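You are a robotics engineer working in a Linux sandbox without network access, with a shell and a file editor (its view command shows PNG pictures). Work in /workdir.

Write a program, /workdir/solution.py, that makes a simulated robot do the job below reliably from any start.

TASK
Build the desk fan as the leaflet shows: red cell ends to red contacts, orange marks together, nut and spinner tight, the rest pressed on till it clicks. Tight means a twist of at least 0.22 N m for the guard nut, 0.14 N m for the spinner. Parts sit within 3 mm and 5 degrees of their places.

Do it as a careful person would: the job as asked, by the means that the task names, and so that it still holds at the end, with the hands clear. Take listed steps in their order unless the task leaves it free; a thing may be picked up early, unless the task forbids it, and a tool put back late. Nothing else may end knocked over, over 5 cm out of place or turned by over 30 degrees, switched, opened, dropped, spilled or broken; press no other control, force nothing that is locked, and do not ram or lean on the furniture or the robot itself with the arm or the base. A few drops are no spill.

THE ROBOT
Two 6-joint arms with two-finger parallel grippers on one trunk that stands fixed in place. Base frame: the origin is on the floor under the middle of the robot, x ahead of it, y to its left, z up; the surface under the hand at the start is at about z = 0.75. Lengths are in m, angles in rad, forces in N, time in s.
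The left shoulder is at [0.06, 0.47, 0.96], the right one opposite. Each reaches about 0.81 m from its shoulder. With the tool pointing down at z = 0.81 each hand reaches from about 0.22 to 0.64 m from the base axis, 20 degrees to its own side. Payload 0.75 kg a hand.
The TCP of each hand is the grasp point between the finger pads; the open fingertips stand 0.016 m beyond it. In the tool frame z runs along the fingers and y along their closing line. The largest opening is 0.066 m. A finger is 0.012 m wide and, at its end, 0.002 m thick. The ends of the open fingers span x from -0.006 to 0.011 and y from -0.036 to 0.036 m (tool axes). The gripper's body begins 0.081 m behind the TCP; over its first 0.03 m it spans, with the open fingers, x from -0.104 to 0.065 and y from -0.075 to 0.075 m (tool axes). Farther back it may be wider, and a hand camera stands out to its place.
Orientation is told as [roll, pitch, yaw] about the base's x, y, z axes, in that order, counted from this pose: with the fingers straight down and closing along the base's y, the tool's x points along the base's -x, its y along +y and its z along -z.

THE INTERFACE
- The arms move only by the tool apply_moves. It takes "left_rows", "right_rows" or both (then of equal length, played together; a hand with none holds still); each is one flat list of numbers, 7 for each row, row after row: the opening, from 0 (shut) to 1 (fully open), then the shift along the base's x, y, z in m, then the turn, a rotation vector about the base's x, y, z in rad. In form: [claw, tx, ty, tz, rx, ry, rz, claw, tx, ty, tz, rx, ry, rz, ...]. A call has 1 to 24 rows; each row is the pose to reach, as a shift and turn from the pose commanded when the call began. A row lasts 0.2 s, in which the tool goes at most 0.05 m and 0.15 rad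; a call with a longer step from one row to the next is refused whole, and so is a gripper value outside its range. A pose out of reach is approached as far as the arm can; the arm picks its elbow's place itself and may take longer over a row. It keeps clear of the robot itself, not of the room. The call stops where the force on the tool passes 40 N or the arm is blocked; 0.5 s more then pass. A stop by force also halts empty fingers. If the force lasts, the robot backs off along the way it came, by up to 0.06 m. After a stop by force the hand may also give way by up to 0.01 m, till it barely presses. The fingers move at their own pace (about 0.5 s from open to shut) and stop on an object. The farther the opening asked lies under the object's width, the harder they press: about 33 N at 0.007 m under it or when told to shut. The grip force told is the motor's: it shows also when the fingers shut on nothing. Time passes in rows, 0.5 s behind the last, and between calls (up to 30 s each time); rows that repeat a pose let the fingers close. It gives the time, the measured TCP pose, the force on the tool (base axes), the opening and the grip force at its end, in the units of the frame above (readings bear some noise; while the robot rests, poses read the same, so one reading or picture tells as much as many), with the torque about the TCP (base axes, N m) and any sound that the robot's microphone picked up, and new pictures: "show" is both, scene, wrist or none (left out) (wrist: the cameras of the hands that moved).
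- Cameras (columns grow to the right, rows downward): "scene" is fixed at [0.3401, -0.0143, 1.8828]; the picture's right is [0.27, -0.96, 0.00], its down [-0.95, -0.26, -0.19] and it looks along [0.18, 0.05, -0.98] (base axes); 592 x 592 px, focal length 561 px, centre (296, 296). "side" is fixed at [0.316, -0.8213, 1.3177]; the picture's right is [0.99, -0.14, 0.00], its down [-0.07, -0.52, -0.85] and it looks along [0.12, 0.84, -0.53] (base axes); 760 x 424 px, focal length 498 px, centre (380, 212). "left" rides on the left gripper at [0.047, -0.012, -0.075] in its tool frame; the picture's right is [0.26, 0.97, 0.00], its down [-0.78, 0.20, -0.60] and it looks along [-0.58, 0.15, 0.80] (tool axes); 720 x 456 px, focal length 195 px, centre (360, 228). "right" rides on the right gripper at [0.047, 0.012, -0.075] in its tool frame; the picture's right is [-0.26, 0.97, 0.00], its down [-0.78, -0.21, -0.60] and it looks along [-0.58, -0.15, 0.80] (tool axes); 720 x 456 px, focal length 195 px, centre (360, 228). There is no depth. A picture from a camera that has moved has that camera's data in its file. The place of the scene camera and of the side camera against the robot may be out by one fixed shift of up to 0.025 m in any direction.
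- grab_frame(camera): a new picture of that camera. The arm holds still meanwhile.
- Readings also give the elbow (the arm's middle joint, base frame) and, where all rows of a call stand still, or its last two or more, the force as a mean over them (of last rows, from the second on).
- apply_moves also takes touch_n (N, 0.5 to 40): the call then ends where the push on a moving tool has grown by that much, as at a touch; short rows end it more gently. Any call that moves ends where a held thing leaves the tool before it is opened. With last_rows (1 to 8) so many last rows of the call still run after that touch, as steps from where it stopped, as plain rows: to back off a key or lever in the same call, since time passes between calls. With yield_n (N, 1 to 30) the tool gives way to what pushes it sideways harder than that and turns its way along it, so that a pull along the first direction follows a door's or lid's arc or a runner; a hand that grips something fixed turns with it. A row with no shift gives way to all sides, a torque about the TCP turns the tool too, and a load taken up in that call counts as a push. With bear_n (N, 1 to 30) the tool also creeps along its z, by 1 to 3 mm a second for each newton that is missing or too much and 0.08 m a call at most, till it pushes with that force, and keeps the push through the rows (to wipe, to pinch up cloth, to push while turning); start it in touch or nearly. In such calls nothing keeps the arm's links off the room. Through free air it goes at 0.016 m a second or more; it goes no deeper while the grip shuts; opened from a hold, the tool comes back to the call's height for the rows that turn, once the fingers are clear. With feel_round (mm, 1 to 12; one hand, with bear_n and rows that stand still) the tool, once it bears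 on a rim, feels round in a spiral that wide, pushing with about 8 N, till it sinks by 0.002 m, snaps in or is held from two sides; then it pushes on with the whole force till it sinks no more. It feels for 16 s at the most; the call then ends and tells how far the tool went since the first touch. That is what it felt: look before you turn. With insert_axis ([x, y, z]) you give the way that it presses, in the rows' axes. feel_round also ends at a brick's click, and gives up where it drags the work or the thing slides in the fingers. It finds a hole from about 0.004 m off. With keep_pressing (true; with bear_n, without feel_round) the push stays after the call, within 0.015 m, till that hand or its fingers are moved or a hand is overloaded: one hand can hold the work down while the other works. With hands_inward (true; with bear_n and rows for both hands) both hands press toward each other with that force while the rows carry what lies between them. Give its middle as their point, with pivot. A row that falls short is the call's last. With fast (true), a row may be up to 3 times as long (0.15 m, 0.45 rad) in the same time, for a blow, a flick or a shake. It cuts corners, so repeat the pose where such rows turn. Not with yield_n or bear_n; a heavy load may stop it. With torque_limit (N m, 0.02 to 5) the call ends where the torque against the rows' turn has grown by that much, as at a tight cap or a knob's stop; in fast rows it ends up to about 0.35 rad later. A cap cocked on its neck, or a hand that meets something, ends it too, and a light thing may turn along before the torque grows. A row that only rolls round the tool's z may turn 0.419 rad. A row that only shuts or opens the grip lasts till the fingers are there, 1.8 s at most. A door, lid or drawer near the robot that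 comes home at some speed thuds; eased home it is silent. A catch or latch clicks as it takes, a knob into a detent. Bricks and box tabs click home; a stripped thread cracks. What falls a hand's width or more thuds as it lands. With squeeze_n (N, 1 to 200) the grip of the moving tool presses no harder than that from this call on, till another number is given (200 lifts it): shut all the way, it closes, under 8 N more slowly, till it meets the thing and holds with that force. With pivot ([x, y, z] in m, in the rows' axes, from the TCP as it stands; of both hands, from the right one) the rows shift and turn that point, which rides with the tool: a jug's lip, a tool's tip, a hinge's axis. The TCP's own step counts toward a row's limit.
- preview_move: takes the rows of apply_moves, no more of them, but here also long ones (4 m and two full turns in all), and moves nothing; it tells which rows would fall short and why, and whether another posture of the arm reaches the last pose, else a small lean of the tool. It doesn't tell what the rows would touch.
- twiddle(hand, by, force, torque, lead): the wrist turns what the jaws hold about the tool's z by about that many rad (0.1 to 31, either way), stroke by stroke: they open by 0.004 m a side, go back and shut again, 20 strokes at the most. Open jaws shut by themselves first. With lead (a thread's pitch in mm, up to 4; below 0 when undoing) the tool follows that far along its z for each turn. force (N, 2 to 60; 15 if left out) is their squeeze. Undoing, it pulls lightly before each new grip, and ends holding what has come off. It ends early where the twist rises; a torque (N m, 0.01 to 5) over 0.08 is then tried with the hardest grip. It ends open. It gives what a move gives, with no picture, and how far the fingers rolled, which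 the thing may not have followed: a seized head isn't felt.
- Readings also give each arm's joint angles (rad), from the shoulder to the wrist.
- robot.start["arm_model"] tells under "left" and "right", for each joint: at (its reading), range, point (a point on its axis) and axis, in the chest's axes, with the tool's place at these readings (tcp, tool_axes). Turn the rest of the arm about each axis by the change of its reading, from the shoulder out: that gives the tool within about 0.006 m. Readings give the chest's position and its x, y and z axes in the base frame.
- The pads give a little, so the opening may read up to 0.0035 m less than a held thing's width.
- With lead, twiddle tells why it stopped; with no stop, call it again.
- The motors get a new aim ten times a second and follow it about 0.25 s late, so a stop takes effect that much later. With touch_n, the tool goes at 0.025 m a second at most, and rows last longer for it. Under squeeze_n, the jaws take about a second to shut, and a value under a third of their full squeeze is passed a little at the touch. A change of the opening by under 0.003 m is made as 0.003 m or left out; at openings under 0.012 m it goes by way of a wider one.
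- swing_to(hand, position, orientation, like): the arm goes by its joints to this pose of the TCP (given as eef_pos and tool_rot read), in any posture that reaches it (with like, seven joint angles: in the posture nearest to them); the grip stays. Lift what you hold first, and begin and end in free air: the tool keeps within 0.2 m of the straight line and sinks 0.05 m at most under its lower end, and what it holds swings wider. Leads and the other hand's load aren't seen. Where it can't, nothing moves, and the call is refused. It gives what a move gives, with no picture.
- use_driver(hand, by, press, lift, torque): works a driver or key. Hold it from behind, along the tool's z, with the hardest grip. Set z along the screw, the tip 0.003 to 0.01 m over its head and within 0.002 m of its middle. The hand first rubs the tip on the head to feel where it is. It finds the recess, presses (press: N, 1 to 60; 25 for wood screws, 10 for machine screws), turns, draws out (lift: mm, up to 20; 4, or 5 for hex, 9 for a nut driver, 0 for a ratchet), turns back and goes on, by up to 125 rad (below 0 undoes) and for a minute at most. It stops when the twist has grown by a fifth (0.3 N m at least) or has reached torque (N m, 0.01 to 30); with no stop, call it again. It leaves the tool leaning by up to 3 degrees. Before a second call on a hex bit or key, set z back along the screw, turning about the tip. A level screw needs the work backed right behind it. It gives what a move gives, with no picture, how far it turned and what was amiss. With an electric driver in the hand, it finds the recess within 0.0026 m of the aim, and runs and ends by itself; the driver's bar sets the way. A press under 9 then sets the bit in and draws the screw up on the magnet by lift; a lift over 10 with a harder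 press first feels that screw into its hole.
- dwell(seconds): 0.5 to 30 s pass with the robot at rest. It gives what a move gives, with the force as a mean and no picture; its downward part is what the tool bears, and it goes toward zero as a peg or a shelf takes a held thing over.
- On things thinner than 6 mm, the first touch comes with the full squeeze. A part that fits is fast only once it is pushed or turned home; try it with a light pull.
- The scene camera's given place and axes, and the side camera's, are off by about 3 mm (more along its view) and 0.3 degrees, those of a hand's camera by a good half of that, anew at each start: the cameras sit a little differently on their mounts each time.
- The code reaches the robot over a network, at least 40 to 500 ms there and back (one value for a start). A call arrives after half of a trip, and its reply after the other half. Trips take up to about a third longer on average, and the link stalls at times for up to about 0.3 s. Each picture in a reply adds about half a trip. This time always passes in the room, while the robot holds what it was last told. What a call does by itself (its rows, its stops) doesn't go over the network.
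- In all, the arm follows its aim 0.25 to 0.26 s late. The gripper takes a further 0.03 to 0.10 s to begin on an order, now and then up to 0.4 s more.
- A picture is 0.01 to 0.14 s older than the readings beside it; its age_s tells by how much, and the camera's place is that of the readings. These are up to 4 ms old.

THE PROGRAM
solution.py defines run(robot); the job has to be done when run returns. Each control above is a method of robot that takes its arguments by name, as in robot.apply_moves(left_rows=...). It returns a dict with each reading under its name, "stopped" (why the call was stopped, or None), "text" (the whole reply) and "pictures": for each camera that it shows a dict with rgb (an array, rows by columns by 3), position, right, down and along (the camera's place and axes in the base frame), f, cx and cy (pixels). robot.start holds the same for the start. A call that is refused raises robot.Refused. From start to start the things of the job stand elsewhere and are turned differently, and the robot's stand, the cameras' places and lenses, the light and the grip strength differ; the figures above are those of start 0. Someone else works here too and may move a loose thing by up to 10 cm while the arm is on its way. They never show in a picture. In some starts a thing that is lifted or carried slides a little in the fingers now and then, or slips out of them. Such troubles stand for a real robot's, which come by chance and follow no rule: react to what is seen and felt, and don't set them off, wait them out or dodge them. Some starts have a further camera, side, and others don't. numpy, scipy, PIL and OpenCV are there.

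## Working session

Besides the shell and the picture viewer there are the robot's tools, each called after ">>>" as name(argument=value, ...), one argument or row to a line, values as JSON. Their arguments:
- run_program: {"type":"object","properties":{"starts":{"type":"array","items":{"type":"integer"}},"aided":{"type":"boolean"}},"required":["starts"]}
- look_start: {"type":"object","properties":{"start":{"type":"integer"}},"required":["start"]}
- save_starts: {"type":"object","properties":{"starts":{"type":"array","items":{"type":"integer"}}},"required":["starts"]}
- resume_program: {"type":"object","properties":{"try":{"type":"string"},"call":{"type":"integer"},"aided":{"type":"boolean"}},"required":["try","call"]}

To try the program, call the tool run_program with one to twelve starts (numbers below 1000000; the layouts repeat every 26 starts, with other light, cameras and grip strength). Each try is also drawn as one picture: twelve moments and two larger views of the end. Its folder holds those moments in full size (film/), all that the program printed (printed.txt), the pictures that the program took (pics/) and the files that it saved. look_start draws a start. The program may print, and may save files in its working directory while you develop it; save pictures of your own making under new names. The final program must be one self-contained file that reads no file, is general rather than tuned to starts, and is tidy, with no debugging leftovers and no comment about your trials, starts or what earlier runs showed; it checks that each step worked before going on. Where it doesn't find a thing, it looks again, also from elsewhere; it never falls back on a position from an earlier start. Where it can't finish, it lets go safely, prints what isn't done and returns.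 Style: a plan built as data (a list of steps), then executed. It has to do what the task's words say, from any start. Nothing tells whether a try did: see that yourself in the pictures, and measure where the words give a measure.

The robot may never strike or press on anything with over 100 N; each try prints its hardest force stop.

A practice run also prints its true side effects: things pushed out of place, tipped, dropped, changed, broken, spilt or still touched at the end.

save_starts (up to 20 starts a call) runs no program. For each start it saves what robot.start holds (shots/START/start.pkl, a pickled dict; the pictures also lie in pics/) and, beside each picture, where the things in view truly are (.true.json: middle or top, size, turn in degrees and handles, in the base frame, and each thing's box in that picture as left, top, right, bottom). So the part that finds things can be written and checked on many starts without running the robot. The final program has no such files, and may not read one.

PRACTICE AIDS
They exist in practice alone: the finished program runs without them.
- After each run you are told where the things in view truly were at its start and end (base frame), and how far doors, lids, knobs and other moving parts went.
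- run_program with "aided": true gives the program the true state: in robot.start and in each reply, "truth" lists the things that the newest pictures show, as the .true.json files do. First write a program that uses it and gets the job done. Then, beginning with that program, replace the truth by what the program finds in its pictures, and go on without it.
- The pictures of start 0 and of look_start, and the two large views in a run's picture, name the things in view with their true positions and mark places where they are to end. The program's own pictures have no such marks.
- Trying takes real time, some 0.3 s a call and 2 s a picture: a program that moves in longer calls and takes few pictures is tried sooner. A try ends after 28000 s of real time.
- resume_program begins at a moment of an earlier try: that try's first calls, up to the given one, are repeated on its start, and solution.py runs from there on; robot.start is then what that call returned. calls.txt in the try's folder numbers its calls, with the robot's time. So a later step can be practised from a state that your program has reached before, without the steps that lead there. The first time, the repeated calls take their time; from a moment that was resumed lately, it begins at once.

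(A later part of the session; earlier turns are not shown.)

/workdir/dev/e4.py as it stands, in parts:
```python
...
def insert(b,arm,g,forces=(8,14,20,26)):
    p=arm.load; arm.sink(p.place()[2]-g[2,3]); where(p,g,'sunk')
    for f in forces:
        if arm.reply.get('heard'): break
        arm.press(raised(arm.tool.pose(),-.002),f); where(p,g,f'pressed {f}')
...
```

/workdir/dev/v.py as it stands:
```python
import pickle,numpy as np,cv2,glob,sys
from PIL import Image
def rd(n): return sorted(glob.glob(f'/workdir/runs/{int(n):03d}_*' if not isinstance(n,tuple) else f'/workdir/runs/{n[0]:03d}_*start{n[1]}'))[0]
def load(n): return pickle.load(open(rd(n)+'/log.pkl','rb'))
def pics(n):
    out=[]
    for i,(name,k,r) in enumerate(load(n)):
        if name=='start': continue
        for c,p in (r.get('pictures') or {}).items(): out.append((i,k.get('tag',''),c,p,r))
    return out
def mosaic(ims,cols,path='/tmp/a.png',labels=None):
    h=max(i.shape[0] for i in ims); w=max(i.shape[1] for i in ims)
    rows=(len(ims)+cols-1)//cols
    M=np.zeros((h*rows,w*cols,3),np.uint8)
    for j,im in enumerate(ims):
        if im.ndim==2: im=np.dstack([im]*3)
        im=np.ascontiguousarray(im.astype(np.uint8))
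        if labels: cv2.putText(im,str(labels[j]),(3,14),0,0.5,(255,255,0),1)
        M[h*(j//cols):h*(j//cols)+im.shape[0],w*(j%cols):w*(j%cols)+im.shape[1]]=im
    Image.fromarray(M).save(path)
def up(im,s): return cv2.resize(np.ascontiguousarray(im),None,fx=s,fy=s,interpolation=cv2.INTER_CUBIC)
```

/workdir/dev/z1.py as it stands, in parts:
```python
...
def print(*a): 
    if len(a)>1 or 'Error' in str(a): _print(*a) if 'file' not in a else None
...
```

```bash
cd /workdir && cat src/f_find.py; cat dev/z0.py dev/z2.py 2>/dev/null || cat z0.py z2.py
```

```text
# ---------------------------------------------------------------- finding parts in a picture

LIKE_ENOUGH = 0.6
GRID = 3 * MM
MAP = np.stack(np.meshgrid(np.arange(0.12, 0.92, GRID), np.arange(-0.72, 0.72, GRID), indexing="ij"), -1)


def from_above(view, image, z):
    """What an image shows of the level z, laid out as MAP."""
    return view.sample(image * view.open, view.project(np.insert(MAP, 2, z, axis=-1)))


def blobs(view, shape, perched, count=7):
    """Pixels with a patch of the shape's colour and size, on the table or on other parts, the likeliest first."""
    level = TABLE + max(shape.middle, 8 * MM) + 30 * MM * perched
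    chart = from_above(view, view.paint(shape.paint) * (1 if perched else view.unexplained), level)
    ground = from_above(view, 1 - view.unexplained if perched else view.paint("green"), level)
    size = (shape.radius + min(shape.extent, 2 * shape.radius)) / 2 / GRID
    inner, outer = (cv2.GaussianBlur(chart, (0, 0), share * size) for share in (0.6, 0.95))
    response = (inner - outer) * cv2.GaussianBlur(ground, (0, 0), 1.5 * size)
    peaks = (response >= cv2.dilate(response, np.ones((9, 9)))) & (response > 0.008)
    return view.project(np.insert(MAP[peaks][np.argsort(-response[peaks])[:count]], 2, level, axis=1))


def halo(pixels, margin):
    """Pixels all round the given ones, at this margin."""
    hull = cv2.convexHull(np.float32(pixels[:, None] + circle(margin, 0, 8)[:, :2]).reshape(-1, 2))[:, 0]
    hull = np.vstack([hull, hull[:1]])
    way = np.r_[0, np.cumsum(length(np.diff(hull, axis=0)))]
    return np.stack([np.interp(np.linspace(0, way[-1], 40), way, values) for values in hull.T], -1)


@dataclass
class Guess:
    """A pose that a part may have, and how much the picture looks like it: about 0 to 1, less its handicap."""
    shape: Shape
    frame: np.ndarray
    score: float = 0.0
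    handicap: float = 0.0

    def pose(self):
        return self.frame

    def middle(self):
        return moved(self.frame, self.shape.middle * UP)

    def turned(self, angle):
        return Guess(self.shape, pose(self.middle(), angle * UP) @ pose(-self.middle()) @ self.frame, 0.0, self.handicap)

    def improved(self, view, others, reach=0.0, steps=1):
        """The best guess among this one's shifts on a level grid."""
        shape, eye = self.shape, view.eye()
        shifts = np.stack(np.meshgrid(*[np.linspace(-reach, reach, steps)] * 2), -1).reshape(-1, 2)

        def shifted(points):
            return view.project(points) + np.einsum("nij,sj->sni", view.flow(points)[:, :, :2], shifts)

        def mean(values, pixels):
            shown = view.sample(view.open, pixels)
            return (values * shown).sum(1) / np.maximum(shown.sum(1), 0.5 * shown.shape[1])

        def painted(name, pixels):
            return mean(view.sample(view.paint(name), pixels), pixels)

        outline, filling = Outline(view, self, others), moved(self.frame, shape.filling)
        filling = filling[~hidden_by(others, filling, eye)]
        if min(len(outline.points), len(filling)) < 10:
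            return Guess(shape, self.frame)
        edges, inside = shifted(moved(self.frame, outline.points)), shifted(filling)
        around = halo(view.project(moved(self.frame, shape.cloud)), 2.5) + (inside - view.project(filling))[:, :1]
        fits = view.edginess(edges, outline.project()[1], 0.7)
        fit, inner = mean(fits, edges), length(outline.points[:, :2]) < 0.75 * shape.radius
        if self.frame[2, 2] < -0.5 and inner.any():
            fit += 0.5 * (fits[:, inner].mean(1) - 0.35)
        colour = painted(shape.paint, inside)
        spill = mean(view.sample(view.paint("any"), around) * view.sample(view.unexplained, around), around)
        marks = [painted(name, shifted(moved(self.frame, [np.multiply(point, MM)]))) for *point, name in shape.marks]
        score = 0.65 * fit + 0.15 * (colour + painted("any", inside)) + 0.2 * np.mean(marks or [colour], 0) - 0.4 * spill
        return Guess(shape, pose((*shifts[score.argmax()], 0)) @ self.frame, score.max() - self.handicap, self.handicap)


def attitudes(shape, fallen):
    """The ways, as (tilt, direction), in which a part may lie on the table."""
    ways = [] if shape is CELL else [(0, direction) for direction in range(0, shape.period, 6)]
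    if shape is CELL or fallen and shape.small:
        ways += [(90, direction) for direction in range(0, 360, 10)]
    if fallen and shape in (WHEEL, SPINNER, CAP):
        ways += [(180, direction) for direction in range(0, shape.period, 12)]
    return np.array(ways) * DEG


def best_of(guesses, count=1):
    return sorted(guesses, key=lambda guess: -guess.score)[:count]


def landings(view, pixel, shape, way, carriers):
    """Guesses that the shape lies this way on the pixel's ray: on the carriers or, if none are given, on the table."""
    level = Guess(shape, shape.resting(0, 0, *way)).middle()[2]
    guess = Guess(shape, shape.resting(*view.on_level(pixel, level)[:2], *way))
    if not carriers:
        return [guess]
    ray = (view.eye() - guess.middle()) / (view.eye()[2] - level)
    heights = np.arange(0, min(0.22, view.eye()[2] - level - 0.05), 2 * MM)
    points = moved(guess.frame, shape.filling) + np.outer(heights, ray)[:, None]
    touching = heights == 0
    for other in carriers:
        if length(np.cross(other.place() - view.eye(), ray)) < (other.shape.extent + shape.extent) * length(ray):
            touching |= other.shape.gap(moved(inverse(other.pose()), points)).min(1) < 2 * MM
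    return [Guess(shape, pose(height * ray) @ guess.frame, handicap=0.15)
            for height in heights[touching][-1] - np.array([0, 5, 10]) * MM if height > 0]


def sightings(view, shape, others, fallen, perched=False):
    """The best guess for each patch of the picture that might be the part."""
    def tried(pixel, ways, reach):
        for way in ways:
            for guess in landings(view, pixel, shape, way, others if perched else []):
                yield guess.improved(view, others, reach * MM, reach + 1)

    found, ways = [], attitudes(shape, fallen)
    for pixel in blobs(view, shape, perched):
        if not shape.small or fallen and shape.top > 50 * MM:
            rough = best_of(tried(pixel, ways[::1 if shape.small else max(1, len(ways) // 6)], 24))
            if not rough or rough[0].score < 0.35:
                continue
            pixel = view.project(rough[0].middle())
        found += best_of(guess.turned(angle * DEG).improved(view, others, 2 * MM, 9)
                         for guess in best_of(tried(pixel, ways, 8), 4) for angle in (0, -3, 3))
    if fallen and shape.small and not perched:
        found += sightings(view.without(others), shape, others, fallen, perched=True)
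    return best_of(found, len(found))


def share_out(view, candidates):
    """Gives each part one of its guesses, so that no two take the same patch and the scores add up best."""
    patches, best = [], {}
    for row, guesses in enumerate(candidates.values()):
        for guess in (guess for guess in guesses if guess.score > LIKE_ENOUGH):
            place = view.on_level(view.project(guess.middle()), TABLE)
            patches.append(place)
            column = np.argmax(length(np.array(patches) - place) < max(guess.shape.radius, 22 * MM))
            best.setdefault((row, column), guess)
    scores = np.zeros((len(candidates), len(patches)))
    for pair, guess in best.items():
        scores[pair] = guess.score - 0.4
    pairs = zip(*linear_sum_assignment(scores, maximize=True))
    return [(list(candidates)[pair[0]], best[pair]) for pair in pairs if pair in best]
# ======== dev harness
import pickle, time, os, glob, json, sys, traceback
np.set_printoptions(precision=1, suppress=True, linewidth=200)
TRUE_NAMES={'desk fan base':'base','base lid':'lid','speed wheel':'wheel','column':'column','motor pod':'pod','deep guard':'deep','guard nut':'nut','propeller':'propeller','spinner':'spinner','domed guard':'dome','hub cap':'cap','battery cell':'cell'}
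class Spy:
    def __init__(s, robot): s.robot=robot; s.start=robot.start; s.truth=robot.start.get('truth'); s.n=0; s.f=open('log.txt','w'); s.time=robot.start.get('time_s'); s.last=robot.start; s.np=0
    def __getattr__(s, name):
        if name.startswith('__'): raise AttributeError(name)
        f=getattr(s.robot,name)
        if name=='Refused': return f
        def g(**k):
            flush(); t=time.time()
            try: r=f(**k)
            except s.robot.Refused as e: tell('REFUSED',name,e); raise
            s.n+=1
            if r.get('truth'): s.truth=r['truth']
            if 'time_s' in r: s.time=r['time_s']
            hs=[h for h in('left','right') if h+'_rows' in k or k.get('hand')==h]
            a={x:(v if 'rows' not in x or x=='last_rows' else (len(v)//7,(np.array(v[-7:])*[66,1e3,1e3,1e3,57.3,57.3,57.3]).round(1).tolist())) for x,v in k.items() if x not in('like','orientation','position','hand')}
            std=('pictures','truth','text','time_s','chest','eef_pos','tool_rot','_force','torque','gripper_width','joint angles','elbow','joints allow','taken','mean force')
            line=f"{s.n} t={s.time} {name.replace('apply_moves','')} "+' '.join(f'{x[:1] if x.endswith("t_rows") else x}={v}' for x,v in a.items()).replace(', ',',')+' ->' 
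            if name!='preview_move':
                for h in hs: line+=f" p={(np.array(r[h+'_eef_pos'])*1e3).round(1).tolist()} F={r[h+'_force']} Mz={r[h+'_ft_torque'][2]} w={r[h+'_gripper_width']*1e3:.1f} g={r[h+'_finger_force']}"
            else: line+=r['text']
            line+=' '+str({x:(v.replace('the force on the tool changed by as much as was asked','TOUCH').replace('(the readings are from after the stop); the commanded pose is now the measured one','c=m') if isinstance(v,str) else v) for x,v in r.items() if v is not None and not any(q in x for q in std+('stopped in','stops so far'))} or '')+f" [{time.time()-t:.1f}s]"
            s.say(line); s.last=r
            if 'left the tool' in (r.get('stopped') or '') and STRICT: raise Trouble('slip')
            return r
        return g
    def say(s,*a): print(*a,file=s.f,flush=True)
SPY=None; STRICT=False
def say(*a): SPY.say('  #',*a)
def tell(*a): SPY.say('  @',SPY.n,*a)
def mmdeg(d): return np.asarray(d)*np.r_[[1e3]*3,[57.3]*3]
def overlay(bench,view,s=2):
    im=cv2.resize(np.clip(view.image,0,255).astype(np.uint8),None,fx=s,fy=s,interpolation=cv2.INTER_CUBIC); txt=[]
    for o in bench.outlines(view,bench.known()):
        if len(o.points)<3: continue
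        u=o.project()[0]; u=u[view.shows(u)]; ag,n=agreement([o])
        if n>=12: txt.append(f'{short(o.part.name)}:{ag*100:.0f}')
        for q in (u+.5)*s-.5: cv2.circle(im,tuple(np.round(q*8).astype(int)),5,(255,0,255),-1,cv2.LINE_AA,3)
    return (im[::-1,::-1] if view.camera.parent else im),txt
def short(n): return {'first cell':'cell1','second cell':'cell2','deep guard':'deep','domed guard':'dome','propeller':'prop'}.get(n,n.split()[-1])
class Pk(pickle.Pickler):
    def persistent_id(s,o):
        if isinstance(o,Spy): return 'robot'
        if o is PLAN: return 'PLAN'
        if o is getattr(SPY,'Refused',Pk): return 'Refused'
        if isinstance(o,Step): return [p.name for p in PLAN].index(o.name)
        if isinstance(o,(type,Shape)):
            for k,v in globals().items():
                if v is o and (isinstance(o,Shape) or o.__module__==Spy.__module__): return k
class Un(pickle.Unpickler):
    def persistent_load(s,k): return SPY if k=='robot' else getattr(SPY,'Refused',KeyError) if k=='Refused' else PLAN[k] if isinstance(k,int) else globals()[k]
PENDING=[]
def flush():
    while PENDING:
        bench,view,n=PENDING.pop(); im,txt=overlay(bench,view); cv2.imwrite(f'v{n:04d}.jpg',im[...,::-1],[1,85]); say('look',n,' '.join(txt))
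def wrap(cls,name,after=None,before=None):
    f=getattr(cls,name)
    def g(*a,**k):
        c=before(*a,**k) if before else None
        r=f(*a,**k)
        if after: after(r,c,*a,**k)
        return r
    setattr(cls,name,g)
def dump(bench):
    with open(f'b{SPY.n+1:04d}.pkl','wb') as f: Pk(f).dump(bench)
_vi=View.__init__
def vi(s,p,c):
    _vi(s,p,c)
    if BUILDER: PENDING.append((BUILDER[0].bench,s,SPY.n))
View.__init__=vi; BUILDER=[]
wrap(Bench,'look',lambda r,c,s,arm,*u,**k: say('  tool moved',mmdeg(difference(c,arm.tool.pose()))),lambda s,arm,*u,**k:(dump(s),arm.tool.pose())[1])
wrap(Bench,'overview',lambda r,c,s,*a,**k: (c!=s.missing() or c) and tell('overview missing',[short(p.name) for p in c][:4],'->',[short(p.name) for p in s.missing()]),lambda s,*a,**k:(dump(s),s.missing())[1])
def vs(p):
    t=true_pose(p) if SPY.truth else None
    return '' if t is None else (p.place()-t[:3,3])*1e3
def rel(p,q):
    a,b=vs(p),vs(q)
    return '' if isinstance(a,str) or isinstance(b,str) else a-b
def ttilt(p): return [(a.get('tilt',0),a['yaw']) for a in SPY.truth or [] if TRUE_NAMES.get(a['name'],'?') in p.name and length(p.middle()-a['centre'])<.03]
def after_refit(r,c,s,view,part,*a,**k):
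    d=mmdeg(difference(c,part.pose())); (tell if (r or 0)<.3 or abs(d).max()>4 else say)('refit',short(part.name),r and round(float(r),2),agreement(s.outlines(view,s.group(part)))[1],d,'vs truth',vs(part))
wrap(Bench,'refit',after_refit,lambda s,view,part,*a,**k:part.pose())
wrap(Bench,'adopt',lambda r,c,s,view,part,guess:(tell if part.strayed or view.camera.parent else say)('adopt',short(part.name),round(guess.score,2),part.place()*1e3,'tilt %.0f'%(part.tilt()/DEG),vs(part),ttilt(part)))
def pol(arm,T): v=polar(arm,T); return f"{v[1]*100:.0f}/{v[3]/DEG:.0f}/{v[4]/DEG:.0f}/{v[5]/DEG:.0f}".replace('-0','0')
wrap(Builder,'take',None,lambda s,p,c,*a,**k:tell('take',short(p.name),c.arm.hand[0],'' if c.last else 'RELAY','%.1f'%c.cost,pol(c.arm,p.pose()@c.hold),'>',pol(c.arm,c.goal@c.hold)))
def after_inspect(r,c,s,arm,step,*a):
    p=s.parts[step.name]; tell('inspect',short(p.name),np.array(s.misfit(step)),'err',rel(p,s.parts[step.onto]),arm.sounds)
wrap(Builder,'inspect',after_inspect)
wrap(Builder,'tamp',None,lambda s,step:tell('tamp'))
wrap(Builder,'tighten',lambda r,c,s,arm,*a:tell('tighten',r,arm.reply[arm.hand+'_ft_torque'][2]))
wrap(Builder,'lay_on',lambda r,c,s,step:tell('laid',np.array(s.misfit(step))))
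wrap(Builder,'look_at_fan',lambda r,c,s,arm:arm.load and SPY.truth and tell('hover err',rel(arm.load,s.base),ttilt(arm.load)))
wrap(Arm,'settle',lambda r,c,s,goal,**k:say('settled',mmdeg(difference(goal,s.tool.pose()))))
REC=[]
wrap(Arm,'moved_by',lambda r,c,s,reply,command:REC.append((SPY.n,s.hand,c,command.copy(),s.joints.angles.copy(),s.trim.copy(),s.load and s.load.name,reply[s.hand+'_force'])),lambda *a:[f.name for f in traceback.extract_stack() if f.name not in('g','<lambda>')][-4:])
_st=Arm.settle
def st(s,goal,**k): REC.append((SPY.n,s.hand,'goal',s.angles_for(goal))); _st(s,goal,**k)
Arm.settle=st
wrap(Builder,'carry_out',None,lambda s,step:checkpoint(s,step.name))
_ti=Trouble.__init__
def ti(s,*a): _ti(s,*a); tell('TROUBLE',*a)
Trouble.__init__=ti
_bi=Builder.__init__
def bi(s,robot,plan):
    state,tag=restore()
    if state is None: _bi(s,robot,plan)
    else:
        vars(s).update(vars(state)); k=[p.name for p in PLAN].index(tag); co=Builder.carry_out; Bench.survey=lambda s:None; done=PLAN[:k]
        Builder.carry_out=lambda s,step: (done.remove(step) or True) if step in done else co(s,step)
    BUILDER.append(s)
Builder.__init__=bi
STOP_AT=None
def true_poses(tl):
    out=[]
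    for a in tl:
        n=TRUE_NAMES.get(a['name'])
        if not n or 'centre' not in a: continue
        T=pose((*a['centre'][:2],a['foot_top_z'][0]),UP*a.get('yaw',0)*DEG)
        if n=='cell': T[2,3]=a['centre'][2]; T=T@about_y(np.pi/2)
        if n in('base','lid'): T=T@pose((0,1.5*MM,0))
        out.append((n,T))
    return out
def true_pose(p):
    c=[T for n,T in true_poses(SPY.truth) if n in p.name]
    return min(c,key=lambda T:length(T[:3,3]-p.place())) if c else None
def checkpoint(state,tag):
    if 'time_s' not in SPY.last: SPY.dwell(seconds=0.5)
    key='%.2f_%s_%s'%(SPY.time,SPY.last['left_eef_pos'][0],SPY.last['right_eef_pos'][0])
    with open(f'ck_{key}.pkl','wb') as f: Pk(f).dump((state,tag,SPY.n))
    tell('==',tag,'t=%.0f'%SPY.time)
    if tag==STOP_AT: raise SystemError('stop')
def restore():
    r=SPY.start
    if not r.get('time_s'): return None,None
    c=[f for f in glob.glob('/workdir/runs/*/ck_*.pkl') if abs(float(f.split('ck_')[1].split('_')[0])-r['time_s'])<20]
    def d(f):
        t,a,b=map(float,f.split('ck_')[1][:-4].split('_')); return abs(t-r['time_s'])*1e-3+abs(a-r['left_eef_pos'][0])+abs(b-r['right_eef_pos'][0]),-os.path.getmtime(f)
    f=min(c,key=d); state,tag,SPY.n=Un(open(f,'rb')).load(); print('restored',f,tag,d(f)[0]); return state,tag
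_run=run
def run(robot):
    global SPY
    SPY=Spy(robot); t=time.time(),time.process_time()
    try: _run(SPY)
    except Exception: SPY.say(traceback.format_exc()); print(traceback.format_exc()[-150:])
    pickle.dump(REC,open('rec.pkl','wb')); flush(); print('calls',SPY.n,'sim',SPY.time,'wall %.0f cpu %.0f'%(time.time()-t[0],time.process_time()-t[1]))
# ---- fault injection: open the fingers somewhere in a carry
_send=Arm.send; RNG=[]; DROPS=[]
def send(s,commands,**o):
    if not RNG: RNG.append(np.random.default_rng(int(abs(SPY.start['left_eef_pos'][0])*1e4+abs(SPY.start['left_force'][0])*10)))
    names=[f.name for f in traceback.extract_stack()]
    if s.load and s.opening==0 and not SPY.start.get('time_s') and 'follow' in names and 'let_go' not in names and len(commands)>=3 and s.load.name not in DROPS and len(DROPS)<3 and RNG[0].random()<0.005*len(commands):
        k=int(RNG[0].integers(1,len(commands))); DROPS.append(s.load.name); _send(s,commands[:k])
        tell('DROP',s.load.name,s.load.middle()*1e3)
        row=lambda c:[c,0,0,0,0,0,0]
        r=s.robot.apply_moves(**{s.hand+'_rows':row(min(1,(s.width+.009)/.066))*3+row(0)*2})
        return s.moved_by(r,s.command) and _send(s,commands[k:],**o)
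    return _send(s,commands,**o)
Arm.send=send
```

```bash
cd /workdir && dev/S 045_start165 | sed -n 1,200p | cut -c1-220 | awk '/== speed wheel/{p=1} /== column/{p=0} p'
```

```text
240 == speed wheel t=375|241 take wheel l 2.2 58/8/-1/-4 > 57/8/2/12|253 hover err [0.8 -0.7 -0.] [(1, 108)]|259 refit wheel 0.7 47 [-0.5 2.5 0.8 13.7 2.9 0.] vs truth [3.4 -1.3 2.5]|260 TROUBLE the speed wheel does not 
```

```bash
cd /workdir && dev/S 045_start165 | grep -E "== speed wheel" | tr '|' '\n'; echo; dev/S 045_start174 | grep -E "== domed" | tr '|' '\n'; echo; dev/S 045_start170 | grep -E "== second" | tr '|' '\n' | head -40
```

```text
240 == speed wheel t=375
241 take wheel l 2.2 58/8/-1/-4 > 57/8/2/12
253 hover err [0.8 -0.7 -0.] [(1, 108)]
259 refit wheel 0.7 47 [-0.5 2.5 0.8 13.7 2.9 0.] vs truth [3.4 -1.3 2.5]
260 TROUBLE the speed wheel does not go on
273 refit base 0.81 184 [95.8 134.5 0. 0. 0. -0.4] vs truth [2.7 -1. 1.4]
273 overview missing ['wheel'] -> ['wheel']
274 overview missing ['wheel'] -> ['wheel']
276 adopt wheel 0.72 [439.6 56.5 770.] tilt 0 [9.6 -4.5 -13.] [(4, 173)]
278 adopt wheel 0.87 [438.9 53.4 770.] tilt 0 [8.9 -7.6 -13.] [(4, 173)]
278 take base l 0.1 50/0/0/4 > 55/0/0/-23
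301 take wheel l 2.3 57/10/0/2 > 58/6/-5/-36
303 refit wheel 0.01 57 [-0. 0. -0. -0. 0. 0.] vs truth [99.8 117.2 -8.4]
303 TROUBLE the speed wheel is not where it was
309 overview missing ['wheel'] -> ['wheel']
310 overview missing ['wheel'] -> ['wheel']
314 adopt wheel 0.69 [339.3 -168.7 778.7] tilt 90 [-0.7 -102.7 -1.3] []
324 adopt wheel 0.65 [339. -69.8 790.7] tilt 90 [-1. -3.8 10.7] [(0, -177)]
329 adopt wheel 0.82 [346. -67.6 775.] tilt 0 [6. -1.6 -5.] [(0, -177)]
329 take wheel l inf 61/0/0/-62 > 58/0/0/54
329 TROUBLE there is no way to get hold of the speed wheel
334 overview missing ['wheel'] -> ['wheel']
335 overview missing ['wheel'] -> ['wheel']
337 adopt wheel 0.69 [344.6 -67.6 780.] tilt 0 [4.6 -1.6 0.] [(0, -177)]
339 adopt wheel 1.01 [344.6 -67.8 780.] tilt 0 [4.6 -1.8 0.] [(0, -177)]
339 take wheel r 3.8 49/0/0/-45 > 47/0/0/-38
351 hover err [1.4 0.2 -0.2] [(2, -178)]
356 laid [0.7 -0.4 1.]
365 inspect wheel [0.4 -0.9 0.4] err [1.3 -0. -0.] []
365 tamp
367 inspect wheel [0.3 -1.1 0.2] err [1.2 0.1 -0.2] []
378 inspect wheel [0.2 -1.4 0.4] err [1.3 0.2 -0.5] []

545 == domed guard t=783
546 take dome r 2.2 63/24/1/2 > 50/24/2/4
559 DROP domed guard [347. -94.9 978.4]
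560 TROUBLE the domed guard slipped in the right hand
563 adopt dome 0.9 [489.8 -215.4 750.] tilt 0 [5.8 -10.4 0.] [(180, 146)]
563 overview missing ['dome'] -> []
569 adopt dome 0.9 [489.8 -215.5 750.] tilt 0 [5.8 -10.5 0.] [(180, 146)]
569 overview missing ['dome'] -> []
584 adopt dome 0.71 [511.8 -243.6 750.] tilt 0 [27.8 -38.6 0.] []
596 tamp
600 inspect dome [0.3 -6.8 1.2] err [-181.6 182. 154.7] []
612 inspect dome [0.4 -6.3 0.7] err [-181.6 182.2 155.2] []

138 == second cell t=238
139 take cell2 l 3.5 41/0/-7/-86 > 57/8/3/20
151 DROP second cell [410.6 105.4 805.4]
152 TROUBLE the second cell slipped in the left hand
156 overview missing ['cell2'] -> ['cell2']
157 overview missing ['cell2'] -> ['cell2']
175 tamp
178 refit cell2 0.16 129 [0. -0. -0. 0. -0. -0.] vs truth [82.4 20.3 0.2]
178 TROUBLE the second cell is not on its place
184 overview missing ['cell2'] -> ['cell2']
185 overview missing ['cell2'] -> ['cell2']
203 tamp
206 refit cell2 0.1 141 [-0. 0. -0. -0. 0. 0.] vs truth [82.7 19.8 0.3]
206 TROUBLE the second cell is not on its place
212 overview missing ['cell2'] -> ['cell2']
213 overview missing ['cell2'] -> ['cell2']
231 tamp
236 refit cell2 0.04 120 [-0. 0. 0. 0. -0. 0.] vs truth [82.8 20.1 0.2]
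236 TROUBLE the second cell is not on its place
242 overview missing ['cell2'] -> ['cell2']
243 overview missing ['cell2'] -> ['cell2']
261 tamp
266 refit cell2 0.28 135 [-0.3 -6.7 10.6 2.8 0.5 -1.4] vs truth [82.3 13.7 10.9]
266 TROUBLE the second cell is not on its place
271 overview missing ['cell2'] -> ['cell2']
272 overview missing ['cell2'] -> ['cell2']
290 tamp
293 refit cell2 0.27 139 [-0. 0.2 1.2 -0.6 -0.1 -0.] vs truth [83. 20.8 0.]
293 TROUBLE the second cell is not on its place
299 overview missing ['cell2'] -> ['cell2']
300 overview missing ['cell2'] -> ['cell2']
318 tamp
323 refit cell2 0.15 120 [-0. 0.1 -0. 0. -0. -0.] vs truth [82.8 20.3 0.2]
323 TROUBLE the second cell is not on its place
329 overview missing ['cell2'] -> ['cell2']
330 overview missing ['cell2'] -> ['cell2']
348 tamp
353 refit cell2 0.25 127 [0.1 -0.3 2.1 1.3 0.3 -1.5] vs truth [82.6 20.5 2.3]
353 TROUBLE the second cell is not on its place
```

```bash
cd /workdir && ls runs/045_start165 | grep -v -E '^(b|v)[0-9]+' | head -30; ls runs/045_start165/film; cat runs/045_start165/printed.txt; dev/R 045_start165 253 275 | cut -c1-260
```

```text
calls.txt
ck_0.00_0.3186_0.2713.pkl
ck_1103.70_0.0541_0.3032.pkl
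ck_1156.50_0.0541_0.3037.pkl
ck_238.80_0.0558_0.3118.pkl
ck_282.90_0.2776_0.0652.pkl
ck_336.80_0.3278_0.0649.pkl
ck_374.90_0.3055_0.0648.pkl
ck_602.90_0.0562_0.2823.pkl
ck_639.80_0.3042_0.0652.pkl
ck_684.20_0.0571_0.3074.pkl
ck_727.90_0.3676_0.0665.pkl
ck_909.60_0.0541_0.3052.pkl
ck_945.80_0.0541_0.3051.pkl
film
film.png
log.txt
pics
printed.txt
rec.pkl
solution.py
00_0s.png
01_57s.png
02_105s.png
03_204s.png
04_302s.png
05_418s.png
06_506s.png
07_575s.png
08_674s.png
09_851s.png
10_996s.png
11_1207s.png
base: the base is not where it was
base: the base slipped in the right hand
speed wheel: the speed wheel does not go on
speed wheel: the speed wheel is not where it was
speed wheel: there is no way to get hold of the speed wheel
The fan is built.
calls 803 sim 1206.5 wall 1818 cpu 75
 # tool moved [-0.4 -0.2 -0.2 -0. -0. 0.1]
 # refit wheel 0.63 44 [-0. -0.2 -0. -0.2 -0. 0. ] vs truth [4. -3. 0.3]
 # refit base 0.8 221 [0.5 0.5 -0.1 0. 0. 0. ] vs truth [3.1 -2.2 0.3]
 @ 253 hover err [0.8 -0.7 -0. ] [(1,108.0)]
 # look 253 base:47 lid:82 wheel:63 pod:64 nut:87
254 swing_to -> p=[276.5,-62.3,833.9] F=[0.5,-1.9,5.1] Mz=-0.01 w=20.8 g=33.1 
255 swing_to -> p=[276.1,-59.6,823.6] F=[-2.3,6,2.5] Mz=-0.02 w=20.8 g=32.8 
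256 swing_to -> p=[275.1,-56.8,815.8] F=[0.6,-1.9,4.4] Mz=0.0 w=20.8 g=33.5 
 # settled [-0.7 0. 0.5 0.1 -0.1 0.1]
257 swing_to -> p=[276.7,-57.8,809.8] F=[-0.2,1.1,14.7] Mz=-0.07 w=20.8 g=32.9 
258 swing_to -> p=[277.5,-59.3,805.8] F=[-3,6.3,20.1] Mz=-0.04 w=20.8 g=33.0 
 # tool moved [-0.7 -0.4 -0.1 -0.2 0. 0.1]
 @ 259 refit wheel 0.7 47 [-0.5 2.5 0.8 13.7 2.9 0. ] vs truth [3.4 -1.3 2.5]
 # look 259 base:48 lid:67 wheel:70 pod:59 nut:85
260 l=(2,[0,3.3,-8.8,51,-2.9,-1.3,0.3]) -> p=[277,-59.3,817.2] F=[6.6,-16.4,-9.7] Mz=-0.07 w=20.8 g=33.0 
 @ 260 TROUBLE the speed wheel does not go on
261 l=(3,[0,0,0,0,0,0,0]) -> p=[277.2,-59.2,817.5] F=[6.2,-16.6,-9] Mz=0.01 w=20.8 g=33.0 
262 l=(4,[0,-1.4,1.9,36.9,0.3,-0.1,0]) -> p=[276.2,-56.2,851.6] F=[1.8,-3.6,-11.8] Mz=0.01 w=20.8 g=32.4 
263 l=(14,[0,129.4,139.5,-62.2,-10,-4.5,49.1]) -> p=[406.7,77,819.9] F=[1.8,-1.1,5.2] Mz=0.1 w=20.8 g=33.0 
264 l=(4,[0,0.3,1.7,-45.2,-0.1,-0.1,0.1]) -> p=[415.6,70.2,808.3] F=[-0.3,2,0.4] Mz=-0.06 w=19.5 g=33.0 {'stopped': 'stopped in row 4 (left hand): the force on the tool passed its limit at 40 N c=m'}
265 swing_to -> p=[421.2,65.4,803.6] F=[-1,0.8,1.2] Mz=-0.1 w=19.5 g=33.1 {'stopped': 'stopped (left hand): the force on the tool passed its limit at 40 N c=m','stopped (left hand)': 'the force on the
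266 swing_to -> p=[426.4,59.2,802.7] F=[-3.8,3.8,2.9] Mz=-0.11 w=19.5 g=32.5 {'stopped': 'stopped (left hand): the force on the tool passed its limit at 40 N c=m','stopped (left hand)': 'the force on 
267 l=(3,[0,3.8,-5,13.3,-1.3,-1,-0]) -> p=[427.8,57.8,804.9] F=[2.3,-2.7,-5.5] Mz=0.04 w=19.5 g=32.8 
268 l=(1,[35.6,0,0,0,0,0,0]) -> p=[427.5,56.6,806.3] F=[0.6,-1,-5.4] Mz=-0.05 w=35.2 g=0.1 
269 l=(4,[35.6,2.2,-4.3,53.5,-1.2,-1,-0.1]) -> p=[431.2,53.4,856.3] F=[1,-1.5,-9] Mz=-0.11 w=35.5 g=0.1 
270 l=(1,[66,0,0,0,0,0,0]) -> p=[431.4,53,857.3] F=[1,-1.1,-7.8] Mz=-0.11 w=66.0 g=0.0 
271 l=(24,[66,-377.2,180.9,152.3,30.2,14.3,-57.7]) -> p=[59.5,226.8,1029] F=[0.9,-9.1,2] Mz=0.01 w=66.0 g=0.1 
272 l=(2,[66,0,0,0,0,0,0]) -> p=[59.4,227,1028.9] F=[0.7,-8,1.8] Mz=0.02 w=66.0 g=0.0 
 @ 273 refit base 0.81 184 [95.8 134.5 0. 0. 0. -0.4] vs truth [2.7 -1. 1.4]
 @ 273 overview missing ['wheel'] -> ['wheel']
 # look 273 base:92 lid:78 column:82 pod:69 deep:90 nut:86 prop:90 spinner:93 dome:94 cap:91
 @ 274 overview missing ['wheel'] -> ['wheel']
 # look 274 base:92 lid:78 column:82 pod:69 deep:90 nut:86 prop:90 spinner:93 dome:94 cap:91
275 l=(14,[66,209.6,-160.5,8.8,0.1,-0.3,26.1]) -> p=[267.3,69.5,1035.6] F=[-3,6.9,-0.1] Mz=-0.02 w=66.0 g=0.1 
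```

```bash
cd /workdir && dev/R 045_start165 339 380 | cut -c1-240; cat dev/M; cat dev/zz.py
```

```text
 # tool moved [0.2 0.6 0.1 0.1 0. -0. ]
 @ 339 adopt wheel 1.01 [344.6 -67.8 780. ] tilt 0 [4.6 -1.8 0. ] [(0,-177.0)]
 @ 339 take wheel r 3.8 49/0/0/-45 > 47/0/0/-38
 # look 339 base:86 lid:79 wheel:69 pod:73 deep:71 nut:28 spinner:61 dome:72 cap:51
340 r=(14,[66,-0.7,2.2,-25.8,-1.6,0.5,45.8]) -> p=[340.5,-63.4,844.6] F=[1.1,2,5.5] Mz=0.02 w=66.0 g=0.1 
 # tool moved [0.3 0.7 -0.4 0. 0.1 0.1]
 # refit wheel 0.54 52 [-0. -0.4 2.6 3.2 -1.8 -0.1] vs truth [4.6 -2.2 2.6]
 # look 341 base:86 lid:79 wheel:54 column:61 spinner:61 dome:87 cap:55
342 r=(1,[35.6,0,0,0,0,0,0]) -> p=[340.5,-63.8,843.4] F=[-1,-2,4] Mz=-0.01 w=36.0 g=0.1 
343 swing_to -> p=[338.2,-56.3,833.9] F=[9.2,14.1,-4.7] Mz=0.09 w=36.0 g=0.1 
344 swing_to -> p=[339.8,-60.3,826] F=[0.5,1.8,4.9] Mz=-0.08 w=36.0 g=0.1 
345 swing_to -> p=[340.6,-64.5,817.4] F=[1.1,1.5,5.7] Mz=-0.07 w=36.0 g=0.1 
 # settled [0.3 -0.1 -0.1 0. -0. 0. ]
346 swing_to -> p=[340.2,-65.4,800.1] F=[0.2,1.3,3.9] Mz=-0.05 w=36.0 g=0.1 
347 r=(1,[0,0,0,0,0,0,0]) squeeze_n=200 -> p=[340.3,-65.4,799.6] F=[-1.1,0.1,4.6] Mz=-0.04 w=21.0 g=33.1 
348 r=(3,[0,2.2,5.4,47.5,1.6,-1.2,-0.1]) -> p=[340.9,-66,829] F=[1.4,1.6,-7.4] Mz=-0.02 w=21.0 g=32.8 
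 # tool moved [0.4 0.9 -0. 0.1 0. 0. ]
 # refit wheel 0.74 42 [-0. -0.3 -2. -2.2 0.1 -0. ] vs truth [4.3 -1.4 1. ]
 # look 349 base:92 lid:88 wheel:74 column:58 spinner:59 dome:85
350 r=(7,[0,-60.3,10.1,1.8,-0.7,2.2,-0.3]) -> p=[281.1,-52.6,834.7] F=[7,14.5,-4.6] Mz=0.03 w=21.0 g=32.8 
 # tool moved [0.1 1. -0.1 0. 0.1 0. ]
 # refit wheel 0.71 41 [-0.1 0.4 -1.2 -1. 0.1 0. ] vs truth [4.6 -2. -0.1]
 # refit base 0.86 171 [-0.1 0. -0. -0. 0. 0. ] vs truth [3.2 -2.2 0.1]
 @ 351 hover err [1.4 0.2 -0.2] [(2,-178.0)]
 # look 351 base:93 lid:84 wheel:71 column:59 deep:46 spinner:50
352 swing_to -> p=[286.6,-49,832.1] F=[6.7,12.2,-3.3] Mz=-0.04 w=21.0 g=32.7 
353 swing_to -> p=[284.7,-51.5,823.2] F=[0,1.3,4.4] Mz=0.04 w=21.0 g=33.1 
354 swing_to -> p=[283.4,-54.2,814.2] F=[1.3,0.9,4.3] Mz=-0.01 w=21.0 g=32.8 
 # settled [-0.3 0.3 -0.7 -0.2 0. 0. ]
355 swing_to -> p=[283.3,-54.6,801.4] F=[0.8,0.9,5.1] Mz=0.01 w=21.0 g=33.0 
 # tool moved [0.1 0.8 -0.6 0.1 0.1 0. ]
 # refit wheel 0.62 42 [0. -0. -0.4 -0.7 0.2 0. ] vs truth [3.9 -1.8 -0.3]
 @ 356 laid [0.7 -0.4 1. ]
 # look 356 base:91 lid:78 wheel:62 column:54 deep:42
357 r=(6,[0,-5.2,-7.4,-16.1,-2.4,1.1,0.1]) -> p=[282.9,-55.1,798.7] F=[-1.2,-2.6,18.5] Mz=0.02 w=21.0 g=33.1 
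358 r=(6,[0,-2.7,-5,-10.6,-1.2,0.6,0]) -> p=[283,-55.2,798.6] F=[-1.9,-4.8,29.7] Mz=0.04 w=21.0 g=33.3 
359 r=(6,[0,-2.3,-4.3,-7.1,-1,0.5,-0]) -> p=[282.8,-55.2,796.6] F=[1.3,1.9,33.3] Mz=0.1 w=21.0 g=32.9 
 # tool moved [0.3 0.7 -0.1 -0. 0.1 0.1]
 # refit wheel 0.69 28 [-0.1 0.7 1. 0.3 -0. -0. ] vs truth [4.3 -1.8 -2.6]
 # look 360 base:89 lid:70 wheel:69 column:56 deep:46
361 r=(3,[0,11,20.6,37.4,4.8,-2.6,0.3]) -> p=[282.9,-55,797.7] F=[-3.5,-5.5,0.6] Mz=-0.02 w=21.0 g=32.7 
362 r=(1,[35.6,0,0,0,0,0,0]) -> p=[282.9,-54.8,797.8] F=[-1.4,-5,1.7] Mz=-0.04 w=36.0 g=0.1 
363 r=(4,[35.6,0.3,2.1,47.8,0.7,-0.7,-0.2]) -> p=[283.2,-54.2,834.1] F=[0.5,2.1,-8.4] Mz=-0.06 w=36.0 g=0.0 
364 r=(1,[66,0,0,0,0,0,0]) -> p=[283.4,-54.1,835] F=[2.2,4.3,-6.6] Mz=-0.07 w=66.0 g=0.1 
 # tool moved [0.3 0.9 0. 0.1 0.1 -0. ]
 # refit wheel 0.61 57 [0.2 0.3 0.6 1.5 -0.1 -0.6] vs truth [4.3 -2.4 0.1]
 @ 365 inspect wheel [0.4 -0.9 0.4] err [1.3 -0. -0. ] []
 @ 365 tamp
 # look 365 base:85 lid:77 wheel:61 column:58 spinner:55 cap:41
366 r=(4,[66,-1.3,-0.7,-12.4,-3.8,1.2,-0.4]) -> p=[282.9,-52.6,835.3] F=[-5.7,-12.3,0.5] Mz=-0.02 w=66.0 g=0.1 
 # tool moved [0.2 0.8 -0.2 0. 0.2 -0. ]
 # refit wheel 0.62 54 [0.1 -0. 0.1 -0.3 0. -0. ] vs truth [4.2 -2.2 -0. ]
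 @ 367 inspect wheel [0.3 -1.1 0.2] err [1.2 0.1 -0.2] []
 # look 367 base:78 lid:76 wheel:62 column:60 spinner:60 cap:65
368 r=(1,[0,0,0,0,0,0,0]) -> p=[283,-52.4,835.3] F=[-4.6,-9.9,2.6] Mz=-0.04 w=0.0 g=25.7 
369 swing_to -> p=[280.3,-45.3,832.1] F=[-0.5,1.4,4.4] Mz=0.02 w=0.0 g=25.8 
370 swing_to -> p=[282.1,-49,823.9] F=[0.8,1.4,5.7] Mz=-0.04 w=0.0 g=26.0 
371 swing_to -> p=[283.2,-52.1,815.1] F=[0.6,0.6,4.1] Mz=-0.05 w=0.0 g=26.0 
 # settled [0.3 0.3 -0.4 -0. 0.1 0. ]
372 swing_to -> p=[283.3,-52.3,811.8] F=[0.3,1.3,7.6] Mz=-0.02 w=0.0 g=26.1 
373 r=(6,[0,-5,-6.5,-15.4,-1.9,1.1,0.3]) -> p=[283.5,-52.3,811.5] F=[1,2.6,22.8] Mz=-0.12 w=0.0 g=26.9 
374 r=(6,[0,-2.4,-4.6,-8.9,-1.1,0.6,0]) -> p=[283.5,-52.3,811.5] F=[-0.1,0.7,30.8] Mz=-0.07 w=0.0 g=26.1 
375 r=(3,[0,8.1,15.2,32.7,3.9,-2.3,-0.1]) -> p=[283.2,-52.2,811.8] F=[0.1,-1.2,-2] Mz=-0.04 w=0.0 g=25.4 
376 r=(3,[0,-0.1,2.9,34.3,0.9,-0.4,0.1]) -> p=[282,-51.7,836] F=[0.6,0.7,-7.9] Mz=-0.02 w=0.0 g=26.5 
377 r=(1,[66,0,0,0,0,0,0]) -> p=[282.2,-51.4,837.2] F=[2.3,3.7,-7.1] Mz=-0.02 w=66.0 g=0.1 
 # tool moved [0.2 0.8 -0.2 0.1 0.2 0. ]
 # refit wheel 0.48 38 [0.1 0.1 -0.2 -0.6 0.3 0. ] vs truth [4.3 -2. -0.4]
 @ 378 inspect wheel [0.2 -1.4 0.4] err [1.3 0.2 -0.5] []
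 # look 378 base:80 lid:76 wheel:48 column:61 spinner:55 cap:62
379 dwell seconds=0.5 -> 
 @ 379 == column
 @ 380 take column l 1.4 39/0/0/-1 > 55/0/0/-1
 # look 380 base:99 lid:99 column:82 pod:69 deep:90 nut:85 prop:90 spinner:92 dome:94 cap:90
#!/usr/bin/env python
# M run n1 n2 ... : mosaic of look overlays (centre crop; 'f' prefix = full)
import sys,glob,cv2; sys.path.insert(0,'/workdir/dev'); from v import mosaic
d=sorted(glob.glob('/workdir/runs/'+sys.argv[1].replace('-','')+('' if '_' in sys.argv[1] else '*')))[-1]; ims=[]
ns=sys.argv[2:] or [f[-8:-4] for f in sorted(glob.glob(d+'/v*.jpg'))][-6:]
for n in ns:
    im=cv2.imread(f"{d}/v{int(n.lstrip('f')):04d}.jpg")[...,::-1]
    ims.append(im[270:830,370:1070] if n[0]!='f' and im.shape[1]==1440 else cv2.resize(im,None,fx=700/im.shape[1],fy=700/im.shape[1],interpolation=cv2.INTER_AREA) if len(ns)>1 else im)
mosaic(ims,2 if len(ims) in(2,4) else min(3,len(ims)),labels=ns)
# helpers to look at saved benches
import sys,glob,json; sys.path[:0]=['/workdir','/workdir/dev']
import solution; from solution import *
from v import mosaic
from PIL import Image
def load(run,n):
    d='/workdir/runs/'+run; b=Un(open(f'{d}/b{n:04d}.pkl','rb')).load(); return b
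def looks(run): return sorted(int(f[-8:-4]) for f in glob.glob(f'/workdir/runs/{run}/b????.pkl'))
def picture(run,n):
    fs=sorted((f for f in glob.glob(f'/workdir/runs/{run}/pics/*.png') if '/000_' not in f),key=lambda f:int(f.split('/')[-1].split('_')[0])); L=[int(l.split()[0]) for l in open(f'/workdir/runs/{run}/log.txt') if ' grab_frame ' in l]
    f=fs[len(fs)-len(L)+L.index(n)]; p=json.load(open(f[:-3]+'json')); p['rgb']=np.array(Image.open(f).convert('RGB')); return f.split('_')[-1][:-4],p
class Quiet:
    truth=None; n=0
    def say(s,*a): pass
solution.SPY=Quiet(); solution.dump=lambda b:None
class Replay:
    Refused=KeyError
    def __init__(s,cam,p): s.r={'pictures':{cam:p}}
    def grab_frame(s,camera): return s.r
def scene(run,n):
    "bench before look n, wired to that picture; returns bench, arm"
    b=load(run,n); cam,p=picture(run,n); b.robot=Replay(cam,p)
    for a in b.arms: a.robot=b.robot
    return b,{'left':b.arms[0],'right':b.arms[1]}.get(cam)
def calls(run,pattern):
    return [int(m[1]) for l in open(f'/workdir/runs/{run}/log.txt') for m in [re.match(r'\s*@ (\d+) (.*)',l)] if m and re.search(pattern,m[2])]
def crop(view,b,part,half=32,s=7,parts=None):
    c=np.round(view.project(part.middle())).astype(int); im=np.pad(view.image,((99,99),(99,99),(0,0)))[c[1]-half+99:c[1]+half+99,c[0]-half+99:c[0]+half+99]
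    im=cv2.resize(np.clip(im,0,255).astype(np.uint8),None,fx=s,fy=s,interpolation=cv2.INTER_CUBIC)
    for o in b.outlines(view,[part] if parts is None else parts):
        if len(o.points)<3: continue
        u=o.project()[0]
        for q in (u[view.shows(u)]-c+half+.5)*s-.5: cv2.circle(im,tuple(np.round(q*8).astype(int)),10,(255,0,255),-1,cv2.LINE_AA,3)
    return im
```

```bash
cd /workdir && dev/M 045_start165 259 351 365 378 && python - <<'E'
import sys; sys.path.insert(0,'/workdir/dev')
import glob
print(sorted(glob.glob('/workdir/runs/045_start165/v*.jpg'))[-8:])
E
ls runs/045_start165/pics | tail -5; tail -3 runs/045_start165/calls.txt
```

```text
['/workdir/runs/045_start165/v0756.jpg', '/workdir/runs/045_start165/v0769.jpg', '/workdir/runs/045_start165/v0771.jpg', '/workdir/runs/045_start165/v0775.jpg', '/workdir/runs/045_start165/v0783.jpg', '/workdir/runs/045_start165/v0786.jpg', '/workdir/runs/045_start165/v0795.jpg', '/workdir/runs/045_start165/v0802.jpg']
832_left.png
841_left.json
841_left.png
848_left.json
848_left.png
801 1201.5 s apply_moves
802 1201.6 s grab_frame
803 1206.5 s apply_moves
```

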